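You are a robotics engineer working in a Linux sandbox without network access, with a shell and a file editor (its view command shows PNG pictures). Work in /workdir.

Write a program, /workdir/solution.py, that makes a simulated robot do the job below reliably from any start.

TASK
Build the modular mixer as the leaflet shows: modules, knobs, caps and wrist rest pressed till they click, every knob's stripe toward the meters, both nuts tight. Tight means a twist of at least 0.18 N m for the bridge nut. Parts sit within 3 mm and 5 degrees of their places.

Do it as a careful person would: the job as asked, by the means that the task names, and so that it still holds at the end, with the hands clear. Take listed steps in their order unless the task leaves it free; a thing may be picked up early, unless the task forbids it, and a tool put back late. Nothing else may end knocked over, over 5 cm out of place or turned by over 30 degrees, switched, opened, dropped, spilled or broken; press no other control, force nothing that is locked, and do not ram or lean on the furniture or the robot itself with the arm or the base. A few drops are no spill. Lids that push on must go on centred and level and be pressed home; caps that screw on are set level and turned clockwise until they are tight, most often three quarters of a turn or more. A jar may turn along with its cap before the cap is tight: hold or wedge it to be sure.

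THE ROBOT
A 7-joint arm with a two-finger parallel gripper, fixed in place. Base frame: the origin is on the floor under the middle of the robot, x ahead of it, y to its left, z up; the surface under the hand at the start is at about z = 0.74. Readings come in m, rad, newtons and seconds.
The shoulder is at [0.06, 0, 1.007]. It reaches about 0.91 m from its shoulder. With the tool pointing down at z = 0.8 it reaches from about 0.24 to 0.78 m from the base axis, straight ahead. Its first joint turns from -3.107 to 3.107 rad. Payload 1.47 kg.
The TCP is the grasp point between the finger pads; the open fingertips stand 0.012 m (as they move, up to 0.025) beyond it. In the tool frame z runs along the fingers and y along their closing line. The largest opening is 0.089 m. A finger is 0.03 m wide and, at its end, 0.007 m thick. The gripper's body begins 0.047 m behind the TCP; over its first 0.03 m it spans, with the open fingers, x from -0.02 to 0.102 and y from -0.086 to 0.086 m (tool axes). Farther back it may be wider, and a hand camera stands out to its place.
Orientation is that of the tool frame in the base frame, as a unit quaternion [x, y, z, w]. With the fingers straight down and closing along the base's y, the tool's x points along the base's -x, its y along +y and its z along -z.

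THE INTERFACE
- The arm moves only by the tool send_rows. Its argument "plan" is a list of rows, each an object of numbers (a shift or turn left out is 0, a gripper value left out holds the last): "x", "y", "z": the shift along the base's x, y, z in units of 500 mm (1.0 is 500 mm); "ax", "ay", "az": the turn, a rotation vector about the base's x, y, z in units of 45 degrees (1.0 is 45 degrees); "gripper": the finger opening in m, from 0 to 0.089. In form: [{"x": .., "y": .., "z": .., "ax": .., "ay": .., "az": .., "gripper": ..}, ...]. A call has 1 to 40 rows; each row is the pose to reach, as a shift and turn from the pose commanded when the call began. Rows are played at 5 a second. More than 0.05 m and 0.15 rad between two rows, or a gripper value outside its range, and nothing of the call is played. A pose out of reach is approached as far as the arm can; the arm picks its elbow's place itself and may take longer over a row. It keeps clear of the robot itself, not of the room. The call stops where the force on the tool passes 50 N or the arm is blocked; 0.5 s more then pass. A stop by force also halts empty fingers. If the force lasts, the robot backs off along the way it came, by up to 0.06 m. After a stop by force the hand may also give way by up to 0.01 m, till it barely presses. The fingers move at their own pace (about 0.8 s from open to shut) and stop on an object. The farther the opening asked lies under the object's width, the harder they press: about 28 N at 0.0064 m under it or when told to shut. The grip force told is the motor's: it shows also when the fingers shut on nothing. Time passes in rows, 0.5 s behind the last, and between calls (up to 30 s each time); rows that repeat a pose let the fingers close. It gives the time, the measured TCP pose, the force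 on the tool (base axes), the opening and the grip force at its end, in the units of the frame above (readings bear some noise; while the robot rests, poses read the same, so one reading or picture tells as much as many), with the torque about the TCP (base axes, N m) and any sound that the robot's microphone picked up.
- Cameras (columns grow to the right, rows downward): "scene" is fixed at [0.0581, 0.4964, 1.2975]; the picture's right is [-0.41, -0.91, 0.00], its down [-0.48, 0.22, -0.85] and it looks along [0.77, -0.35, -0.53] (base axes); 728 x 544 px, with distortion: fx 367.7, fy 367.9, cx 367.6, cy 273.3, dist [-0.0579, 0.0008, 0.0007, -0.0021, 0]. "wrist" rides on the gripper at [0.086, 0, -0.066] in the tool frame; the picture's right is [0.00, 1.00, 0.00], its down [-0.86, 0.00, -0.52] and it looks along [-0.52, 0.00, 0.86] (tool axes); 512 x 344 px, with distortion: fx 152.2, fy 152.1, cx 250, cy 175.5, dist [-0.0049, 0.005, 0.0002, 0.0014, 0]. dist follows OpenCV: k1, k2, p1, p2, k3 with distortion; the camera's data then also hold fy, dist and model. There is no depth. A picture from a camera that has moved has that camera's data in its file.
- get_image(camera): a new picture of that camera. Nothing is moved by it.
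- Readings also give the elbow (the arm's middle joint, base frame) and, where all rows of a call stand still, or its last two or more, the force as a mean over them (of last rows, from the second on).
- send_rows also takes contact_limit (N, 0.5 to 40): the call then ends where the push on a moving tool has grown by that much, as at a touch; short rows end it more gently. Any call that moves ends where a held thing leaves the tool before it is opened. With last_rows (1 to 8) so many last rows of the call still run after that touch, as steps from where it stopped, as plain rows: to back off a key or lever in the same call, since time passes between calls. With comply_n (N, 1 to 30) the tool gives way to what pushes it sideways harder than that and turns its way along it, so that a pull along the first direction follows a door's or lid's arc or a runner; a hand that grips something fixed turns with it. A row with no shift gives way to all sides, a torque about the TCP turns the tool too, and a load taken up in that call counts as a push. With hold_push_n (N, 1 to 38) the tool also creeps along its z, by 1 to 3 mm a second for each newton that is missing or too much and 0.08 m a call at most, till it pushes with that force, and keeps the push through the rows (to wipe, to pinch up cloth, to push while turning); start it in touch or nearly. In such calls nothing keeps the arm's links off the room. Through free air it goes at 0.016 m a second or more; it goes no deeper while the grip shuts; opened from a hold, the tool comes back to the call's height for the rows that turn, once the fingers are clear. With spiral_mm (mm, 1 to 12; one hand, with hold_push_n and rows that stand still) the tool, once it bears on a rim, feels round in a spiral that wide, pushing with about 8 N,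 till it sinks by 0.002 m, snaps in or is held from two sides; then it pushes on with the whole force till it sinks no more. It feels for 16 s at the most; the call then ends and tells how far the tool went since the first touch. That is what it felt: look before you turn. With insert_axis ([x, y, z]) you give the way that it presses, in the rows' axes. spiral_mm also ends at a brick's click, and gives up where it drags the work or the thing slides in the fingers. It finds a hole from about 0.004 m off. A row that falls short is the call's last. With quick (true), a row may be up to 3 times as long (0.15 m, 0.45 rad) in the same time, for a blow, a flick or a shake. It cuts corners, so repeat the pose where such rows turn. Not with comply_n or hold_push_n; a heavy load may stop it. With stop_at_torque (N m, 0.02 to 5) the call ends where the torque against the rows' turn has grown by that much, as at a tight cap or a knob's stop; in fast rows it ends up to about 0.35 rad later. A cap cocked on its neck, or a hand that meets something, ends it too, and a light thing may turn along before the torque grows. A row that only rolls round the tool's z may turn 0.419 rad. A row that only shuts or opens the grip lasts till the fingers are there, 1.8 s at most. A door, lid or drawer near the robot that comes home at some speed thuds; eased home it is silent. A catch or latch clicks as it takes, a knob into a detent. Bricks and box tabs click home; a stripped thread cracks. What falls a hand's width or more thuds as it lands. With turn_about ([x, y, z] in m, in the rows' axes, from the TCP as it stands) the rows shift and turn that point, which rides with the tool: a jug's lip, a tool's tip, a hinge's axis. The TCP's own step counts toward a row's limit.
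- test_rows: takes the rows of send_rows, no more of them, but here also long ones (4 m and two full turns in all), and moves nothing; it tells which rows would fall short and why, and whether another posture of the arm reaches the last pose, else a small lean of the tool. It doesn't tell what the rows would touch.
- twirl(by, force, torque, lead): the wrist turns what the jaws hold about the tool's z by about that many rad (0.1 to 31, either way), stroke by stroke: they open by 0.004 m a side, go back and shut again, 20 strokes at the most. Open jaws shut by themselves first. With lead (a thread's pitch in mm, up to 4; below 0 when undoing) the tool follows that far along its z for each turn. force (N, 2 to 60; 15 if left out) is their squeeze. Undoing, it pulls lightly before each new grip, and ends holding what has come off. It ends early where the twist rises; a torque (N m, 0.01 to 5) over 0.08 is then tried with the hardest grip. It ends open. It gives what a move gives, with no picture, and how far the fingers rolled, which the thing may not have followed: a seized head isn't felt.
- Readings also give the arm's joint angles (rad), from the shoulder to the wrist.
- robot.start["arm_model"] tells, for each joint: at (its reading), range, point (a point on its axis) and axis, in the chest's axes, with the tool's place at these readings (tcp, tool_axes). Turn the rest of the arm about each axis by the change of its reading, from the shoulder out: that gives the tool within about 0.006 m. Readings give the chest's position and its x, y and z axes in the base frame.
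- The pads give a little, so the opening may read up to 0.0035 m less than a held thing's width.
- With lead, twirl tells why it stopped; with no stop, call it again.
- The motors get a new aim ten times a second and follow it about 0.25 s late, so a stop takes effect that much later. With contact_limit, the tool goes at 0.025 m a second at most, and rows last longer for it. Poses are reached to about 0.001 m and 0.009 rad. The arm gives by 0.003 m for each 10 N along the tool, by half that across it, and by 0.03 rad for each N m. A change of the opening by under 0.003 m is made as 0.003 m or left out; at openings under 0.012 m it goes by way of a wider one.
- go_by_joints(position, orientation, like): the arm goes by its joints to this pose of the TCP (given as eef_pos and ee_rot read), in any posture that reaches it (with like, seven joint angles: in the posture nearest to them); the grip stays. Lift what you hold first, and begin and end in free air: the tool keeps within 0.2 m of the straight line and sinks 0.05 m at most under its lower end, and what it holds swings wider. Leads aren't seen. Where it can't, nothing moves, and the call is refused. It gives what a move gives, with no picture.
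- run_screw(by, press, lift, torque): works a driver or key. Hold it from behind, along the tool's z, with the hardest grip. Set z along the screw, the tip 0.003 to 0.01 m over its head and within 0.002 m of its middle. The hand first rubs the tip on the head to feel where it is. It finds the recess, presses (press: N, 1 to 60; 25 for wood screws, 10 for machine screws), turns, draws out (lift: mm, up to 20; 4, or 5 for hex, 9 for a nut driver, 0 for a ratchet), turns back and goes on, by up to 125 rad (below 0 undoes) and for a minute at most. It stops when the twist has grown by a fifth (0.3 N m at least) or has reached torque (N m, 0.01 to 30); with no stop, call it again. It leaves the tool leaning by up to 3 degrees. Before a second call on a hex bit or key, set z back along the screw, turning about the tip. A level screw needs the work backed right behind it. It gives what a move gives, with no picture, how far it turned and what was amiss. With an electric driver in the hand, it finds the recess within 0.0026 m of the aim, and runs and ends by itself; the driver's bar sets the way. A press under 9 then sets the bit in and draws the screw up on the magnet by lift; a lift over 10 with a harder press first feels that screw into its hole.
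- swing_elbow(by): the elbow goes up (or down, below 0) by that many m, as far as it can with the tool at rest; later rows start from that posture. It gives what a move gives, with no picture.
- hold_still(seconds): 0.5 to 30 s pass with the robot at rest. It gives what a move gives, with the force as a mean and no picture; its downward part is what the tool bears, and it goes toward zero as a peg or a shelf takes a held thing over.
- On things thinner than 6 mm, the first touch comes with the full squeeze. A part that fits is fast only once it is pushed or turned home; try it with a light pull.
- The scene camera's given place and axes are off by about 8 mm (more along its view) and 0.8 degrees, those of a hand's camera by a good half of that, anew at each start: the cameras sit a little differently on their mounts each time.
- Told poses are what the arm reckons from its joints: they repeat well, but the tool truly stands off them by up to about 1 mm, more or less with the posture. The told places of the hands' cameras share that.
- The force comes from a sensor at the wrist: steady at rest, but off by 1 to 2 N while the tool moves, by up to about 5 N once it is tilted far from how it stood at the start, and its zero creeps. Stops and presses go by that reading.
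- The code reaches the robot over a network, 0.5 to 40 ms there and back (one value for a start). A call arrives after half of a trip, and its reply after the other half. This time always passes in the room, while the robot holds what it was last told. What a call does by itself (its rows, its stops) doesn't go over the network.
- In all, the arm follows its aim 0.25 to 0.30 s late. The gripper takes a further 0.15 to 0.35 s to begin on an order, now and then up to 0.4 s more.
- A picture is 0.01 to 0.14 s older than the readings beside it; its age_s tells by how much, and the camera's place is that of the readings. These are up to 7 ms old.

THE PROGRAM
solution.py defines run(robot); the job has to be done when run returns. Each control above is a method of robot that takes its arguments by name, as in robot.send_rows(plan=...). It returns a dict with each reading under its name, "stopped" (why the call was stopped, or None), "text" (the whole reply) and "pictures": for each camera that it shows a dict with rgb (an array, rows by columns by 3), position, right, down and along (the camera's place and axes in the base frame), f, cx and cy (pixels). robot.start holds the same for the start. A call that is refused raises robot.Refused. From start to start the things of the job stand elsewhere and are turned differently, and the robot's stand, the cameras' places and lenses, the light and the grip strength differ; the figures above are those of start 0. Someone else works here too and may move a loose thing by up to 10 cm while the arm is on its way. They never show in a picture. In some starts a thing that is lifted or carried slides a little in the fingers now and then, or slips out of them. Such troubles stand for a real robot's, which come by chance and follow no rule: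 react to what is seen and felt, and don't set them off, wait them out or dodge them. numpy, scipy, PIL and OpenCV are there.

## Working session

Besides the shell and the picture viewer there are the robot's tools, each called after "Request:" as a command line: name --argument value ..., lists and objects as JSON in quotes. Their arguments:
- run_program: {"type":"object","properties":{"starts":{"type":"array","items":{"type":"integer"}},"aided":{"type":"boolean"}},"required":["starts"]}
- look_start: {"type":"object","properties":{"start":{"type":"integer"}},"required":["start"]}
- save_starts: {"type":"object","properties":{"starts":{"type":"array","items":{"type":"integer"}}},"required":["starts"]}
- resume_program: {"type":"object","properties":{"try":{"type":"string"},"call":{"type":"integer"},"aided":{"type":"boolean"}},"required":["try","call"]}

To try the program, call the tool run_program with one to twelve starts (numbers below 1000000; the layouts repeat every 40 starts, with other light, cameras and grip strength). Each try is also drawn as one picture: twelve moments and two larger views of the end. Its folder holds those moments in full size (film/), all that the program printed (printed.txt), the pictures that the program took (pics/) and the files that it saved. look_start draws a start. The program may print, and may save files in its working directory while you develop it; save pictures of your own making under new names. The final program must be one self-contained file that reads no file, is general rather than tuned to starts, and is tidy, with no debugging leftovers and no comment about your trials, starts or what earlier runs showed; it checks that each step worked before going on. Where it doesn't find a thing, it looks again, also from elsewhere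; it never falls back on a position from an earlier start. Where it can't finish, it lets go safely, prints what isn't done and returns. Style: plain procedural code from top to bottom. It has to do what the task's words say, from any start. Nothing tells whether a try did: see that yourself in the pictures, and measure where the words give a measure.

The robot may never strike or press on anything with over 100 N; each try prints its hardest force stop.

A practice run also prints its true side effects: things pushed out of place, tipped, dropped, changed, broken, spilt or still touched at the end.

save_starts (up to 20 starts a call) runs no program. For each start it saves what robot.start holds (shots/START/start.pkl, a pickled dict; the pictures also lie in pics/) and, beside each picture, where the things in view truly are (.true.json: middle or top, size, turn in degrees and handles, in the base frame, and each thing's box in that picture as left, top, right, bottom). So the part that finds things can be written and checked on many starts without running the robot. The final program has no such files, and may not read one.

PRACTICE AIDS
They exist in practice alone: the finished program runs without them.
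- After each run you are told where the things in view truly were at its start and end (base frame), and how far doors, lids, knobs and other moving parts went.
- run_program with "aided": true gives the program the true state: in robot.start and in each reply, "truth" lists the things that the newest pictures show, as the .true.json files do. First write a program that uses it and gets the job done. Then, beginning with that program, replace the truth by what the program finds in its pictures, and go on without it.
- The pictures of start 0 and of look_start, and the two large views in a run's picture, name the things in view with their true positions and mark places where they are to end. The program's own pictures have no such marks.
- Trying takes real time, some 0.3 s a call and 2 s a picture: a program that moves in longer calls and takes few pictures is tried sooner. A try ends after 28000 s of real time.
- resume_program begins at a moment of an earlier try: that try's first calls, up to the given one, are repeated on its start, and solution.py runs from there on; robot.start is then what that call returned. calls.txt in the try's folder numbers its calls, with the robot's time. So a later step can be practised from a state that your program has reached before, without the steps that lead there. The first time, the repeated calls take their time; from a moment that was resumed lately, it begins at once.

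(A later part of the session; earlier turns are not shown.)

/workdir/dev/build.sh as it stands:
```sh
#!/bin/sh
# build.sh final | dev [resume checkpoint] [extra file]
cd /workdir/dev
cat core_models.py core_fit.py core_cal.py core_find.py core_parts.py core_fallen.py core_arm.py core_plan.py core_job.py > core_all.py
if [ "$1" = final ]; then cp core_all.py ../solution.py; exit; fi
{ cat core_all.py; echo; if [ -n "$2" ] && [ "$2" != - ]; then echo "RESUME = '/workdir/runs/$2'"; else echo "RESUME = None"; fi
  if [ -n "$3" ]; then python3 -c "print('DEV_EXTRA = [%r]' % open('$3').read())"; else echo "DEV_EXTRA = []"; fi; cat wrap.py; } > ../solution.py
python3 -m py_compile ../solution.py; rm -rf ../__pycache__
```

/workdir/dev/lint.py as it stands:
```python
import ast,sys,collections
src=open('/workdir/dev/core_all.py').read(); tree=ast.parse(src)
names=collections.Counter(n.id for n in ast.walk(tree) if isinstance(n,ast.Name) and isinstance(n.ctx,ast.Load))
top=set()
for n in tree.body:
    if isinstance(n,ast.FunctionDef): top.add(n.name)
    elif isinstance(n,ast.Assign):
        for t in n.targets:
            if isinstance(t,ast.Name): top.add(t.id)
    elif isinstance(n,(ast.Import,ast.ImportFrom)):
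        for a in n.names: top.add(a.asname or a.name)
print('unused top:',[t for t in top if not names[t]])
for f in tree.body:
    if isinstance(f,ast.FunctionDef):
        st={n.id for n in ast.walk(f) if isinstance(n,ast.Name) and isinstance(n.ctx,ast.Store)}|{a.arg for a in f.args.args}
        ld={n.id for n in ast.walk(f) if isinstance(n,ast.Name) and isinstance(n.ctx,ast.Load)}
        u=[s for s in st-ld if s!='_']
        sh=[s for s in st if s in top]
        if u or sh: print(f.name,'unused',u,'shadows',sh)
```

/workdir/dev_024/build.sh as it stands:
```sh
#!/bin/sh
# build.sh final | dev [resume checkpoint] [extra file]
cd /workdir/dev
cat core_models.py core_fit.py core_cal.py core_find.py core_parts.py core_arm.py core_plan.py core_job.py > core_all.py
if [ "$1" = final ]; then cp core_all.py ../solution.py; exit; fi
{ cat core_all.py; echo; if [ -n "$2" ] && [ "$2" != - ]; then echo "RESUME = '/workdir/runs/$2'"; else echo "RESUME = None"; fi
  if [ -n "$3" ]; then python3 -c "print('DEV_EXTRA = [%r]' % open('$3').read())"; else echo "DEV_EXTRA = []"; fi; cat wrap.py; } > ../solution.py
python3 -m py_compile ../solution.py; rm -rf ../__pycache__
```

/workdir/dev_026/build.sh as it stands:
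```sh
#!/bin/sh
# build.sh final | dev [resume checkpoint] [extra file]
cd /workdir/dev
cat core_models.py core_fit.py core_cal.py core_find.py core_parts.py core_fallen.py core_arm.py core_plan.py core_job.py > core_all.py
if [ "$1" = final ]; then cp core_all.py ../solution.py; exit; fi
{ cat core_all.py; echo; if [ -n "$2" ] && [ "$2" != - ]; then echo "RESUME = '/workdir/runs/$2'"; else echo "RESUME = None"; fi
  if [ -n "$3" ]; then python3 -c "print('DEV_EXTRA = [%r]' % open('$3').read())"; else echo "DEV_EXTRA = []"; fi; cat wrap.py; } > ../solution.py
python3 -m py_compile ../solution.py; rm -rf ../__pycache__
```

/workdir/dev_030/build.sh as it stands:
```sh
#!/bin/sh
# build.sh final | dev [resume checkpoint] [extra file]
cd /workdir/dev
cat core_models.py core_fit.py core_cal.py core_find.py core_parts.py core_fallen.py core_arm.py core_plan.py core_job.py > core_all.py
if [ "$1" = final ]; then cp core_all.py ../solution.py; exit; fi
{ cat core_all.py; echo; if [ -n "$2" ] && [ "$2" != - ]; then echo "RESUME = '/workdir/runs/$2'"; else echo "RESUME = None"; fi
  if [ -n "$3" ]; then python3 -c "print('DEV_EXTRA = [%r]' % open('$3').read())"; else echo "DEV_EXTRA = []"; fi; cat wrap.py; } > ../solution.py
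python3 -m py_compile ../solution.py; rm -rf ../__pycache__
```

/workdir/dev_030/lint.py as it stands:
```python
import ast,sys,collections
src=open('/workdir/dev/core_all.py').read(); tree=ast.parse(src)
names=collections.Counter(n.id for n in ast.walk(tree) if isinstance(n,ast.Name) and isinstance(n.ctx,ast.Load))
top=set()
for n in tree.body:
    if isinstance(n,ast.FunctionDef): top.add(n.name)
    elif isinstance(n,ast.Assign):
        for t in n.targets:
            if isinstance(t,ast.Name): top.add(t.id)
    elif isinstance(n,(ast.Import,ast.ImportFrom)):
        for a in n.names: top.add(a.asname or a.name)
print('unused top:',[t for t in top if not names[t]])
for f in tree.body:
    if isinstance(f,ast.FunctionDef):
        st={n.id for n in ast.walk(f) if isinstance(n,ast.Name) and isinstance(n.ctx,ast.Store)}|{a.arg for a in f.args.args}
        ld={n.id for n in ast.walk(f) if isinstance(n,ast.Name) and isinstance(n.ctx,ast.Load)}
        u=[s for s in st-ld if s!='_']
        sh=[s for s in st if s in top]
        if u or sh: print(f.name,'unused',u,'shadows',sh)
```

```bash
cd /workdir && sh dev/build.sh final && wc solution.py && python3 dev/lint.py; python3 -c "import ast;ast.parse(open('solution.py').read())"; grep -n -i 'open(\|pickle\|truth\|debug\|trial\|start [0-9]\|earlier run\|TODO' solution.py | head -20
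```

```text
 2015 13274 98727 solution.py
unused top: ['run']
869:def bonus(trial, shots):
871:    return 0.15 * (mark_score(trial, shots) + (trial["kind"] == "module"))
876:    trial = {"kind": kind, "pose": place, "merit": 0.0}
877:    shots = nearest(shots, middle(trial), 3)
880:        found = [(fit_lying(trial, shots, span, 0 if round_about_up else turn), trial["pose"])]
881:        if len(shots) > 1 and found[0][0] > 0.25 and propped(trial):
882:            found.append((fit_propped(trial, shots) - 0.04, trial["pose"]))
883:            trial["pose"] = place
884:            found.append((refine(trial, shots, ANY_WAY) - 0.02, trial["pose"]))
885:        match, trial["pose"] = max(found, key=lambda f: f[0])
886:        trial["merit"] = match + bonus(trial, shots)
888:            angle, plain = stripe(trial, shots)
889:            trial["merit"] += 0.15 * np.clip(plain / 0.15 - 1, -1, 1) * (plain != 0)
890:            if upright(trial):
891:                trial["pose"] = trial["pose"] @ pose(turn=UP * angle)
892:    return trial
895:def merit(trial):
896:    return trial["merit"]
901:    trials, turn, (x, y, _) = [], 0.4 if kind in SMALL else 0.04, apply(place, MODELS[kind]["middle"])
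905:            trials.append(fitted(kind, resting(kind, down, x, y, yaw, floor), shots, 0.005, turn))
```

```bash
cd /workdir && sed -n 1,420p solution.py
```

```text
"""Builds the modular mixer in the leaflet's order: modules, knobs, caps, meter bridge, wrist rest, nuts.

The hand's camera surveys the table, and an edge model of each part is fitted to its pictures. Each part is then looked
at closely, turned upright if need be, picked, measured again in the fingers and pushed home till its click is heard.
A part that has moved or has left the fingers is looked for anew. Lengths are in m unless a note says mm.
"""
from contextlib import suppress
from itertools import islice, product

import cv2
import numpy as np
from scipy import ndimage
from scipy.spatial.transform import Rotation

MM = 0.001
UP = np.array([0.0, 0.0, 1.0])
TABLE = 0.74
DECK = 0.0447  # the frame's top over the table
PATIENCE = 14  # steps that may be spent on one part

# For each module: where its bay is, in mm right of the frame's middle; its plate's redness, greenness and brightness.
BAYS = {"mic": -66, "guitar": -22, "line": 22, "master": 66}
PLATES = {"mic": (0.1, 0.38, -0.37), "guitar": (1.35, 0.35, -0.15),
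          "line": (0.17, -0.02, -0.2), "master": (0.22, -0.03, -0.87)}

state = {}  # the robot, its last readings and what is known of the table
things = []  # the frame, then the parts; one that is held has a "grip", one that is mounted a "seat"


# ---------------------------------------------------------------- poses

def pose(position=(0, 0, 0), turn=(0, 0, 0)):
    """A 4 x 4 pose from a position and a rotation vector or matrix."""
    out = np.eye(4)
    turn = np.asarray(turn, float)
    out[:3, :3] = turn if turn.ndim == 2 else cv2.Rodrigues(turn)[0]
    out[:3, 3] = position
    return out


def inverse(a):
    return pose(-a[:3, :3].T @ a[:3, 3], a[:3, :3].T)


def apply(a, points):
    return points @ a[:3, :3].T + a[:3, 3]


def lowest(a, points):
    """The height over the table of the lowest of these points."""
    return apply(a, points)[:, 2].min() - TABLE


def shifted(a, by):
    return pose(a[:3, 3] + by, a[:3, :3])


def nudged(a, shift, turn):
    """The pose shifted, and turned on the spot by a rotation vector."""
    return pose(a[:3, 3] + shift, pose(turn=turn)[:3, :3] @ a[:3, :3])


def turn_between(a, b):
    return Rotation.from_matrix(b[:3, :3] @ a[:3, :3].T).as_rotvec()


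def heading(v):
    return np.arctan2(v[1], v[0])


def wrap(angle):
    return (angle + np.pi) % (2 * np.pi) - np.pi


def flat(x, y, yaw, z=TABLE):
    return pose((x, y, z), (0, 0, yaw))


def local(x, y, z):
    return pose(np.array([x, y, z]) * MM)


# ---------------------------------------------------------------- the parts, in mm

def line(a, b, gap, n1=(0, 0, 0), n2=(0, 0, 0), rounding=0.0):
    """Edge samples: point, direction, the normals of the two faces that meet there, and the edge's radius."""
    a, b = np.array(a, float), np.array(b, float)
    length = np.linalg.norm(b - a)
    n = max(1, int(round(length / gap)))
    return [np.r_[(a + (b - a) * (i + 0.5) / n) * MM, (b - a) / length, n1, n2, rounding * MM] for i in range(n)]


def outline(x0, x1, y0, y1, z, gap):
    c = [(x0, y0, z), (x1, y0, z), (x1, y1, z), (x0, y1, z)]
    return sum((line(c[i - 1], c[i], gap) for i in range(4)), [])


def box_edges(box, gap, rounding=0.0):
    out, eye = [], np.eye(3)
    inner = np.array(box) + rounding * np.array([1, -1, 1, -1, 1, -1])
    for i, j, k in ((0, 1, 2), (1, 2, 0), (2, 0, 1)):
        for sj, sk in ((0, 0), (0, 1), (1, 0), (1, 1)):
            a = eye[j] * inner[2 * j + sj] + eye[k] * inner[2 * k + sk]
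            if box[2 * i + 1] - box[2 * i] > 4:
                out += line(a + eye[i] * (inner[2 * i] + 1), a + eye[i] * (inner[2 * i + 1] - 1),
                            gap, eye[j] * (2 * sj - 1), eye[k] * (2 * sk - 1), rounding)
    return out


def circle(count):
    return [np.array([np.cos(a), np.sin(a), 0]) for a in np.arange(count) * 2 * np.pi / count]


def ring(x, y, z, radius, count, face=0):
    return [np.r_[(np.array([x, y, z]) + radius * r) * MM, np.cross(UP, r), face * UP, abs(face) * r, 0]
            for r in circle(count)]


def mark(points, beside, normal):
    """Samples of a mark: a point on it, a step across it to either side, its face's normal."""
    return [np.r_[np.array(p) * MM, np.array(beside) * MM, normal] for p in points]


def hole(x, y, z, face, beside):
    return sum((mark([(x, y, z)], beside * r, face * UP) for r in circle(12)[:6]), [])


def skin(boxes, gap):
    """Points all over the faces of some boxes."""
    points = []
    for box in np.array(boxes).reshape(-1, 3, 2):
        grid = np.stack(np.meshgrid(*[np.linspace(a, b, int((b - a) / gap) + 2) for a, b in box], indexing="ij"), -1)
        points.append(grid[np.pad(np.zeros(np.array(grid.shape[:3]) - 2, bool), 1, constant_values=True)])
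    return np.vstack(points)


def model(boxes, edges, cones=(), hides=None, marks=(), pinches=()):
    """boxes: the solid; cones: (x, y, z0, r0, z1, r1) whose flanks show as edges;
    pinches: (centre, closing axis, width, how far the fingertips may pass the centre, from most to least; drawback)."""
    boxes = np.array(boxes, float) * MM
    low, high = boxes[:, 0::2].min(0), boxes[:, 1::2].max(0)
    corners = np.array([[b[i], b[2 + j], b[4 + k]] for b in boxes for i in (0, 1) for j in (0, 1) for k in (0, 1)])
    return {"boxes": boxes, "hides": boxes if hides is None else np.array(hides, float) * MM, "corners": corners,
            "skin": skin(boxes, 0.006), "edges": np.array(edges), "cones": np.array(cones, float).reshape(-1, 6) * MM,
            "marks": np.array(marks).reshape(-1, 9), "middle": (low + high) / 2, "half": (high - low) / 2,
            "pinches": [(np.array(c) * MM, np.array(a, float), w * MM, np.array(d) * MM, k)
                        for c, a, w, d, k in pinches]}


def frame_model():
    walls = [(-116.5, -89.5, -123, 123, 0, 41), (89.5, 116.5, -123, 123, 0, 41),
             (-116.5, -105, -123, 123, 0, 45), (105, 116.5, -123, 123, 0, 45),
             (-105, 105, -122, -83, 0, 41), (-105, 105, 79, 122, 0, 41),
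             (-105, 105, -122, -97.5, 0, 45), (-105, 105, 93.5, 122, 0, 45), (-105, 105, -122, 122, 0, 6)]
    walls += [(x - 1, x + 1, -83, 79, 0, 37) for x in (-44, 0, 44)]
    edges = []
    for s in (-1, 1):
        walls += [(s * 88 - 3, s * 88 + 3, 103, 109, 45, 85), (s * 70 - 2.5, s * 70 + 2.5, -109.5, -104.5, 45, 53)]
        edges += line((s * 116.5, -117, 44.1), (s * 116.5, 117, 44.1), 7, UP, (s, 0, 0))
        edges += line((s * 116.5, -117, 0.7), (s * 116.5, 117, 0.7), 10, -UP, (s, 0, 0))
        edges += line((-102, s * 121.6, 0), (102, s * 121.6, 0), 10, -UP, (0, s, 0))
        edges += line((s * 105, -120, 45), (s * 105, -99, 45), 4) + line((s * 105, 95, 45), (s * 105, 120, 45), 4)
        edges += line((-102, s * 121.6, 45), (102, s * 121.6, 45), 6, UP, (0, s, 0))
        edges += line((s * 89.5, -78, 41), (s * 89.5, 75, 41), 7)
        edges += line((-85, s * 81 - 2, 41), (85, s * 81 - 2, 41), 7)
    for x in BAYS.values():
        edges += outline(x - 12, x + 12, 60.5, 65.7, 19, 6)
    return model(walls, edges, [(s * 88, 106.7, 50, 2.7, 82, 2.7) for s in (-1, 1)])


def module_model():
    plate, tab = (-21.4, 21.4, -94.6, 94.6, 34.2, 37), (-11.8, 11.8, -6, 0, 37, 56.5)
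    stem = (-1.5, 1.5, -62, -54, 37, 47)
    cans = [(-19.9, 19.9, -79.3, 50, 0.2, 34), (-19.9, 19.9, 50, 79.3, 12.6, 34)]
    edges = box_edges(plate, 4) + box_edges(tab, 3) + box_edges(stem, 3) + box_edges(cans[0], 6) + box_edges(cans[1], 5)
    edges += outline(-1.8, 1.8, -80, -25, 37, 6) + ring(0, 62, 38, 5.3, 10) + ring(0, 28, 38, 5.3, 10)
    return model([plate, tab, stem, *cans] + [(-2.5, 2.5, y - 2.5, y + 2.5, 37, 49) for y in (28, 62)], edges,
                 [(0, y, 40, 2.5, 48, 2.5) for y in (28, 62)],
                 pinches=[((0, -3, 55), (0, 1, 0), 8, (15, 12, 9, 7, 5, 3), 0),
                          ((0, -3, 50), (1, 0, 0), 24, (10, 7, 4), 0.4),
                          ((0, -30, 18.6), (0, 0, 1), 37, (4, 0, -4), 1)]
                 + [((0, y, 18.6), (0, 0, 1), 37, (4, 0, -4, -9), 1.5) for y in (-30, -62, 12, 40)]
                 + [((0, y, 30), (1, 0, 0), 43, (6, 3), 1.5) for y in (-60, -30, 45, 70)]
                 + [((0, y, 8), (1, 0, 0), 40, (6, 2, -1, -3), 2) for y in (-50, -15, 20)])


def bar_pinches(width, height, depths):
    return [((x, 0, height / 2), axis, size, depths, abs(x) / 40)
            for x in (0, -35, 35, -70, 70) for axis, size in (((0, 1, 0), width), ((0, 0, 1), height))]


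def bridge_model():
    body = (-103.7, 103.7, -17.8, 17.8, 0, 30)
    edges, dials = box_edges(body, 5), []
    for s in (-1, 1):
        edges += outline(s * 32.3 - 30.2, s * 32.3 + 30.2, -15.3, 10.8, 30, 5) + ring(s * 87.5, 3.5, 30, 3.7, 10)
        edges += ring(s * 87.5, 3.5, 0, 3.7, 10)
        dials += mark([(0, y, 30) for y in (-11, -5, 1, 7)], (s * 9, 0, 0), UP)
        dials += mark([(0, -17.8, z) for z in (7, 12, 18, 23)], (s * 9, 0, 0), (0, -1, 0))
    return model([body], edges, marks=dials, pinches=bar_pinches(36, 30, (3, 0, -3, -6)))


def rest_model():
    body = (-103, 103, -15, 15, 0, 16.5)
    return model([body], box_edges(body, 3.5, 3.5), hides=[(-102, 102, -14, 14, 1, 15.5)],
                 marks=hole(-70, 0, 0, -1, 6) + hole(70, 0, 0, -1, 6),
                 pinches=bar_pinches(30, 16.5, (4.5, 2, -1, -4)))


def round_boxes(radius, z0, z1):
    return [(-a * radius, a * radius, -b * radius, b * radius, z0, z1) for a, b in ((1, 0.35), (0.76, 0.76), (0.35, 1))]


def knob_model():
    return model(round_boxes(9.3, 0, 18), ring(0, 0, 17.8, 8.1, 24) + ring(0, 0, 0, 9.5, 20, -1),
                 [(0, 0, 1, 9.5, 16, 8.7)], round_boxes(7.8, 0, 18), hole(0, 0, 0, -1, 6.5),
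                 [((0, 0, 9), r, *((18, (5, 2, 0, -2, -4), 0) if i % 2 else (18.7, (5, 2, 0, -2, -4), 0.45)))
                  for i, r in enumerate(circle(16)[:8])] + [((0, 0, 9), UP, 18, (5, 2, -1), 0.5)])


def cap_model():
    body = (-8, 8, -12, 12, 0, 16)
    return model([body], box_edges(body, 2, 1.5) + outline(-6, 6, -1, 1, 16, 2),
                 hides=[(-7.5, 7.5, -11.5, 11.5, 0, 16)],
                 marks=mark([(x, 0, 16) for x in (-5, -3, -1, 1, 3, 5)], (0, 4, 0), UP)
                 + mark([(0, y, 0) for y in (-2.5, -1.5, -0.5, 0.5, 1.5, 2.5)], (4.5, 0, 0), -UP),
                 pinches=[((0, 0, 8), axis, w, (4, 2, 0, -2, -4), 0) for axis, w in zip(np.eye(3), (16, 24, 16))])


def nut_model():
    edges = ring(0, 0, 16, 12.2, 28) + ring(0, 0, 16, 3, 12) + ring(0, 0, 5, 12.4, 28, -1) + ring(0, 0, 0, 3, 12)
    edges += ring(0, 0, 0, 8.5, 18, -1)
    return model(round_boxes(12.8, 5, 16) + round_boxes(8.5, 0, 5), edges, [(0, 0, 6, 12.5, 15, 12.5)],
                 round_boxes(11.5, 5, 16) + round_boxes(7.5, 0, 5), hole(0, 0, 16, 1, 8),
                 [((0, 0, 10.5), r, 26, (5, 2, 0, -2), 0) for r in circle(16)[:8]]
                 + [((0, 0, 8), UP, 16, (6, 3, 0), 0.5)])


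MODELS = {"frame": frame_model(), "module": module_model(), "bridge": bridge_model(), "rest": rest_model(),
          "knob": knob_model(), "cap": cap_model(), "nut": nut_model()}
SMALL = ("knob", "cap", "nut")

# The sides that each kind can lie on, upright first, as its own direction that then points down.
SIDES = [(0, 0, -1), (0, 0, 1), (0, 1, 0), (0, -1, 0), (1, 0, 0), (-1, 0, 0)]
RESTS_ON = {"module": [SIDES[0], (0.999, 0, -0.044), (-0.999, 0, -0.044)], "bridge": SIDES[:4], "rest": SIDES[:4],
            "knob": SIDES[:3], "cap": SIDES[:3] + SIDES[4:5], "nut": SIDES[:3] + [(0, 0.758, -0.652)]}

# Where the leaflet puts each part, in the frame's axes: x to the right, y toward the meters.
SEATS = ([("module", name, local(x, -2, 7.7)) for name, x in BAYS.items()]
         + [("knob", colour, local(x, y, 46.2)) for colour, y in (("red", 60), ("blue", 26)) for x in BAYS.values()]
         + [("cap", "white", local(x, -60, 45)) for x in BAYS.values()]
         + [("bridge", None, local(0, 103, 45)), ("rest", None, local(0, -107, 45))]
         + [("nut", "gold", local(x, 106.5, 75)) for x in (-87.5, 87.5)])

# For each kind: the height over its seat at which it is clear of it, the height under which it has found its way in,
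# the pushes to try with it in the fingers, and those to try with the fingertips on top of it, till it clicks.
FITTING = {"module": (0.04, 0.026, (16, 25, 33), (30, 38)), "knob": (0.015, 0.005, (14, 20, 26), (22, 30)),
           "cap": (0.014, 0.005, (12, 18, 24), (20, 28)), "bridge": (0.044, 0.028, (), (10,)),
           "rest": (0.012, 0.0035, (), (26, 33, 38)), "nut": (0.014, 0.0085, (4,), (4,))}


def known():
    return [t for t in things if t["pose"] is not None]


def missing(kind=None):
    return [t for t in things if t["pose"] is None and t["tries"] < PATIENCE and kind in (None, t["kind"])]


def loose():
    return [t for t in known() if t["kind"] != "frame" and "seat" not in t and "grip" not in t]


def held():
    return next((t for t in things if "grip" in t), None)


def base():
    """The frame with the long parts that are mounted on it."""
    return things[:1] + [t for t in things if "seat" in t and t["kind"] not in SMALL]


def put(thing, place):
    """Note a thing's pose; what is mounted on the frame goes with it."""
    thing["pose"] = place
    for part in things if thing["kind"] == "frame" else ():
        if "seat" in part:
            part["pose"] = None if place is None else place @ part["seat"]


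def middle(thing):
    return apply(thing["pose"], MODELS[thing["kind"]]["middle"])


def resting(kind, down, x, y, yaw, floor=TABLE):
    """The pose of a part with that side down and its middle over x, y; yaw is the heading of its longest level axis."""
    shape = MODELS[kind]
    up = -np.array(down) / np.linalg.norm(down)
    long = np.eye(3)[np.argmax(shape["half"] * (np.abs(up) < 0.5))]
    across = np.cross(up, long) / np.linalg.norm(np.cross(up, long))
    place = flat(0, 0, yaw) @ pose(turn=np.array([np.cross(across, up), across, up]))
    centre = apply(place, shape["middle"])
    return shifted(place, (x - centre[0], y - centre[1], floor - TABLE - lowest(place, shape["corners"])))


def upright(thing):
    return thing["pose"][2, 2] > 0.8


def propped(thing):
    """Whether a part lies on or against something else, not flat on the table."""
    kind, place = thing["kind"], thing["pose"]
    level = max(-place[2, :3] @ np.array(down) for down in RESTS_ON[kind] + SIDES * (kind != "module")) > 0.9995
    return not level or lowest(place, MODELS[kind]["corners"]) > 0.002


def fingertip(width):
    """How far the fingertips stand beyond the TCP at this opening."""
    return float(np.interp(width, [0, 0.02, 0.04, 0.06, 0.075, 0.089], [24.5, 25, 24.1, 20.9, 17.2, 12.3])) * MM


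def hand_boxes(width):
    """The fingers and the gripper's body as boxes in the tool frame."""
    tip, w = fingertip(width), width / 2
    boxes = [(-0.04, 0.04, -0.056, 0.056, -0.16, -0.047)]
    for a, b, z0, z1 in ((0, 0.007, -0.018, 0), (0, 0.012, -0.043, -0.018), (0, 0.022, -0.055, -0.043),
                         (0, 0.047, -0.09, -0.055)):
        boxes += [(-0.015, 0.015, y0, y1, tip + z0, tip + z1) for y0, y1 in ((w + a, w + b), (-w - b, -w - a))]
    return np.array(boxes)


# ---------------------------------------------------------------- pictures

CAMERA_MOUNT = pose((0.0865, 0, -0.066), np.array([[0, -0.8558, -0.5173], [1, 0, 0], [0, -0.5173, 0.8558]]))


def make_shot(picture, width=None):
    """A picture with its camera; a hand camera's picture comes with the finger opening."""
    u, _, v = np.linalg.svd(np.column_stack([picture["right"], picture["down"], picture["along"]]))
    told = pose(picture["position"], u @ v)
    shot = {"rgb": np.float32(picture["rgb"]), "told": told, "width": width, "dist": np.array(picture["dist"], float),
            "k": np.array([[picture["f"], 0, picture["cx"]], [0, picture["fy"], picture["cy"]], [0, 0, 1]], float)}
    if width is not None:
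        shot["tool"] = told @ inverse(CAMERA_MOUNT)
    return shot


def camera(shot):
    return shot["told"] @ state["mount"] if "tool" in shot else shot["told"]


def project(shot, points):
    """Pixels of points in the base frame; points out of the camera's sight land far off the picture."""
    p = apply(inverse(camera(shot)), points)
    z = np.maximum(p[..., 2], 1e-3)
    x, y = p[..., 0] / z, p[..., 1] / z
    r = np.minimum(x * x + y * y, 5.0 if "tool" in shot else 2.5)
    k1, k2, p1, p2, k3 = shot["dist"]
    s = 1 + r * (k1 + r * (k2 + r * k3))
    u = np.stack([x * s + 2 * p1 * x * y + p2 * (r + 2 * x * x), y * s + 2 * p2 * x * y + p1 * (r + 2 * y * y)], -1)
    return np.where(p[..., 2:] > 0.01, u * shot["k"][[0, 1], [0, 1]] + shot["k"][:2, 2], -1e4)


def rays(shot, pixels):
    """The directions, in the base frame, in which the camera sees these pixels."""
    ahead = cv2.undistortPoints(np.float64(pixels).reshape(-1, 1, 2), shot["k"], shot["dist"])[:, 0]
    return (np.c_[ahead, np.ones(len(ahead))] @ camera(shot)[:3, :3].T).reshape(pixels.shape[:-1] + (3,))


def in_picture(shot, pixels, margin=3):
    size = np.array(shot["rgb"].shape[1::-1])
    return np.all((pixels > margin) & (pixels < size - 1 - margin), -1)


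def sample(image, pixels):
    if not len(pixels):
        return np.zeros(pixels.shape[:-1] + image.shape[2:])
    grid = np.float32(np.clip(pixels, -1e4, 1e4)).reshape(len(pixels), -1, 2)
    out = cv2.remap(image, grid[..., 0], grid[..., 1], cv2.INTER_CUBIC, borderMode=cv2.BORDER_REPLICATE)
    return out.reshape(pixels.shape[:-1] + image.shape[2:])


def crossing(boxes, start, way, grow):
    """Where the lines start + t * way enter and leave each box."""
    way = np.where(np.abs(way) < 1e-9, 1e-9, way)
    t0 = (boxes[:, None, 0::2] - grow - start) / way
    t1 = (boxes[:, None, 1::2] + grow - start) / way
    return np.minimum(t0, t1).max(2), np.maximum(t0, t1).min(2)


def behind(boxes, place, eye, points, grow):
    """Which points the boxes hide from the eye."""
    back = inverse(place)
    start = apply(back, eye)
    way = apply(back, points) - start
    hidden = np.ones(len(points), bool)
    for some in (np.column_stack([boxes[:, 0::2].min(0), boxes[:, 1::2].max(0)]).reshape(1, 6), boxes):
        enter, leave = crossing(some, start, way[hidden], grow)
        hidden[hidden] = np.any((enter < leave) & (enter < 1) & (leave > 0), 0)
    return hidden


def place_in(thing, shot):
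    """Where a thing stood when the picture was taken."""
    return shot["tool"] @ thing["grip"] if "grip" in thing and "tool" in shot else thing["pose"]


def visible(shot, points, own=None, without=None):
    """Which points the picture shows, as far as the hand and the known parts go."""
    eye = camera(shot)[:3, 3]
    seen = in_picture(shot, project(shot, points))
    if "tool" in shot:
        seen &= ~behind(hand_boxes(shot["width"]), shot["tool"], eye, points, 0.0 if own and "grip" in own else 0.0015)
    if not seen.any():
        return seen
    centre = points.mean(0)
    spread, sight = np.linalg.norm(points - centre, axis=1).max(), (centre - eye) / np.linalg.norm(centre - eye)
    for thing in [t for t in known() if t is not own and t is not without] + ([own] if own else []):
        shape, place = MODELS[thing["kind"]], place_in(thing, shot)
        way = apply(place, shape["middle"]) - eye
```

```bash
cd /workdir && grep -n '#\|"""' solution.py | sed -n 25,400p | cut -c1-170
```

```text
311:    """Whether a part lies on or against something else, not flat on the table."""
318:    """How far the fingertips stand beyond the TCP at this opening."""
323:    """The fingers and the gripper's body as boxes in the tool frame."""
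332:# ---------------------------------------------------------------- pictures
338:    """A picture with its camera; a hand camera's picture comes with the finger opening."""
353:    """Pixels of points in the base frame; points out of the camera's sight land far off the picture."""
365:    """The directions, in the base frame, in which the camera sees these pixels."""
384:    """Where the lines start + t * way enter and leave each box."""
392:    """Which points the boxes hide from the eye."""
404:    """Where a thing stood when the picture was taken."""
409:    """Which points the picture shows, as far as the hand and the known parts go."""
426:# ---------------------------------------------------------------- fitting a part to its edges
429:    """The model's edge samples that this picture shows: points and directions in the base frame."""
451:    """For each visible sample: edge strength across it, and its pixel shift for a shift of the point."""
473:    """Offset in pixels of the best edge near each sample, and how much it counts."""
491:    """The point and the axes that a thing's corrections refer to: the base's, or the tool's if it is held."""
508:    """Move a thing to where its edges match best; spans maps an axis (0 to 5) to how far to look."""
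536:    """Least squares on a thing's edges, for the camera's mount too if asked; returns the share of edges that match."""
564:    """Fit a thing that rests on a level surface."""
570:    """Fit the height and the tilt of a thing as well."""
579:    """Find how the camera sits on the hand from pictures of the frame, taken with the hand turned all ways."""
595:# ---------------------------------------------------------------- views from above
617:    """How far a tint is from the table's own; over 1 means that something else is there."""
623:    """The colour that is both common and bright in these cells, as its logarithm."""
635:    """The picture's logarithm at a quarter of its size; its smooth patches of about the table's colour, by number;
636:    and which of them shows at every fourth cell."""
650:    """The cells of the table: all round the patches that are bright and plain, as those of the floor are not."""
664:    """The picture as the logarithm of its colours over the table's colour in the same light."""
680:    """Which pixels show neither the hand nor one of these parts."""
697:    """The tint from straight above at this height, without the known parts; where it is seen; its least oddness.
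698:    A view of what lies on the frame keeps the frame and its long parts in."""
727:    """The table's outline, and where tall things that aren't parts stand on it. The leaflet leans back."""
745:    """A tint as redness, greenness and brightness."""
749:# ---------------------------------------------------------------- finding the parts
751:# The long parts from above: height, length and width in mm, the sides that may then be down, how many places to try.
757:    """The highest cells of a map, each as its index and its place."""
773:    """The places and headings at which a level rectangle (in mm) at this height matches the edges best."""
797:    """Above zero if the pictures show the part's dark marks where its pose puts them, below zero if they don't."""
811:    """The usual tint at these points of a part, as redness, greenness and brightness."""
821:    """What is left of the stripe's turn beyond this one, from a line through its middle on the knob's top."""
841:    """The turn about a knob's axis that brings the model's stripe onto the one seen, and how plainly that shows."""
865:    """How much of a knob's newly measured turn to take: a small one is mostly noise."""
870:    """What a fit gains by its marks; a module has none, but many faint edges."""
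875:    """A part of this kind fitted near this pose, with a merit that says how well the pictures bear it out."""
900:    """The best fit of a part near this pose, resting on any of these sides; a small part may be turned any way."""
909:        # A nut's hub shows only faintly, so one that lies upside down passes for upright unless the fits are far apart.
923:    """For each colour, where a spot of it the size of a knob shows at this height."""
935:    """How high things stand over each cell of the table, with a little to spare all round."""
949:    """How far the points would have to rise to be above the relief."""
954:    """Points well inside a part."""
961:    """Take the best fits for the missing parts, where no other part is; places that have misled before count less."""
975:    """Whether a long part has the colour of its kind: the wrist rest is brown, the bridge dark at its ends."""
988:    """Fits of the missing long parts where their outlines show on the table."""
998:    """Look for the missing long parts on the table, and among these fits of fallen ones."""
1004:    """Look for the missing small parts on what stands about so high: the table, the frame's deck or the bridge."""
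1017:    """Look for all missing parts in these pictures; one that has been lost may also lie on the frame."""
1025:    """Where the table shows something that no known part explains, the largest first."""
1032:    """Whether the picture shows bare table where a loose part should be."""
1044:    """Which of these names the colour of an upright module's plate stands for."""
1050:# ---------------------------------------------------------------- long parts that have fallen onto something
1053:    """For eight directions across, how plainly an edge runs through or next to each pixel."""
1064:    """How plainly the picture shows an edge at each of these points, running that way."""
1073:    """The camera's place, and its rays to both ends of each long straight edge in the picture."""
1081:    """Long straight edges that stand above all that is known, each as its two ends, the plainest first.
1082:    Each edge in a picture is put at the depth at which the other pictures bear it out best."""
1108:    """How well the edges of a part in each of many poses match the pictures."""
1124:    """Likely poses of a long part: each of its long edges is laid on each line in the air, rolled about it and slid."""
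1148:    """Fits of the missing long parts in any pose in which they touch something, and of a module in a free bay."""
1162:# ---------------------------------------------------------------- the arm
1169:    """The wrist's distance from the shoulder, and where the tool's x points when the last joint is at zero."""
1203:    """Send poses as rows; returns why the arm stopped early, or None."""
1235:    """Reach a pose closely, by aiming off by what is left over."""
1246:    """A tool pose as azimuth, radius, height, its axis seen from that azimuth, and the last joint's angle."""
1257:    """Poses from one polar pose to another, on an arc round the base."""
1269:    """A picture from the hand's camera."""
1281:    """Go high over the table in the plain posture, with the elbow up and the last joint near its middle."""
1293:# ---------------------------------------------------------------- room to move
1300:    """Points on the fingers, the gripper's body, its camera and the wrist, in the tool frame."""
1310:    """How far the hand, as these points, and the wrist's joint would have to rise to be above the relief."""
1320:    """The relief of the parts, widened by so much, and of the tall things; a frame that isn't found may be anywhere."""
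1326:    """Up, across and down onto the target. A held part is kept low, just clear of what it passes."""
1353:    """Take the open hand high over the table; returns its azimuth."""
1360:    """The pose straight above this one from which the hand, opened so far, is clear of everything."""
1364:# ---------------------------------------------------------------- how to take a part and where to put it
1368:# How far off level, in degrees, each kind may be let go and still settle on the side meant.
1374:    """The part's own axis that points down."""
1380:    """Ways to pinch a part where it lies, the best first. The hand may be pitched about its closing line, shifted till
1382:    "reach" is the hand's pose at the part, "grip" the part's in the hand."""
1407:    """The free seats on the frame that this part belongs on, in each turn that it may have there."""
1416:    """A grip with which a part that stands upright on the table goes straight onto a seat, or None."""
1433:    """The part turned the shortest way till this side of it is down, and lowered onto the table."""
1441:    """Ways to turn a part a quarter turn toward upright: a grip, the side to let go on, the side that it ends on."""
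1456:    """Poses on a free part of the table at which the hand can let go of the part, the nearest first."""
1481:    """Ways to take a part and lay it down again on the same side; awkward grips are tried only if there is no other."""
1495:    """What to do with a part: mount it, else turn it over, else move it to where one of these can be done."""
1514:    """A loose neighbour that keeps the hand from this part and a plan to move it away, or None twice."""
1523:# ---------------------------------------------------------------- looking
1526:    """A picture of a point from about this far in front of the fingers, the hand as upright as its reach allows."""
1546:    """Pictures of a point from three sides."""
1552:    """Pictures of the whole table from high up, in a fan that goes each way till the table ends."""
1570:    """Survey the table, find the frame and with it the camera's true place on the hand, then find the parts."""
1608:    """Find what is missing in these pictures, and in closer ones of whatever they leave unexplained."""
1624:    """Forget where a part is. If that was only a guess since it was last seen, the place is noted as misleading."""
1632:    """Find the missing parts again: round the place where one was last seen, then round the frame, then everywhere."""
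1651:    """Forget the places of loose parts that this picture shows to be gone."""
1662:    """Fit a loose part anew in close pictures; if it isn't within so much of where it was, it counts as lost."""
1677:    """Take a close look at a loose part: where it is, which side is down and, for a module, which one it is.
1678:    One that doesn't plainly stand on the table is looked at aslant from three sides."""
1705:    """Measure how a part sits in the fingers: off to one side, or else slid down between them."""
1722:# ---------------------------------------------------------------- handling
1725:    """Whether the part is still between the fingers; if it isn't, the hand opens and the part counts as lost."""
1739:    """Look once more from just above, then go down and pinch the part. Returns whether it is held."""
1764:    """Open the fingers a little and draw back along them."""
1772:    """Carry the held part to this pose on the table and let go of it there; it will come to rest on that side."""
1784:    """Put the held part down on the nearest free place, or else where it came from."""
1794:    """Fit the frame anew in this picture. Returns whether it is where it was; if not, it is looked for."""
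1808:    """Bring the held part just above its seat, measuring both in one picture. Returns whether it is there."""
1839:    """Lower the held part into its seat, feeling for the way in if it stands on a rim, and push it as the fingers can.
1841:    Returns whether it went in; a part that is wedged on the way has not, nor has a nut that meets no thread."""
1864:    """Press on a part in its seat with the shut fingertips, harder and harder till it clicks.
1865:    Returns how far it then stands above its seat."""
1882:    """Let go of a part in its seat and press it home from above, unless it has clicked. Returns whether it is home."""
1892:    """Screw down the nut that the fingers hold on its stud. Returns whether it came down and tight."""
1907:    """Put the held part on its seat, or else put it aside."""
1928:    """How far a mounted knob is turned off its place."""
1936:    """Look at each module's knobs from close above. A knob that has clicked is fast: one that is off is only noted."""
1946:# ---------------------------------------------------------------- the job
1949:    """Take one part one step on: mount it, turn it over, or move it or its neighbour so that the hand gets at it."""
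1972:    """A guess at how hard it is to mount this part next; one that lies on the frame or on another part comes first."""
1994:    """Put down what is held, take the hand away and say how things stand."""
```

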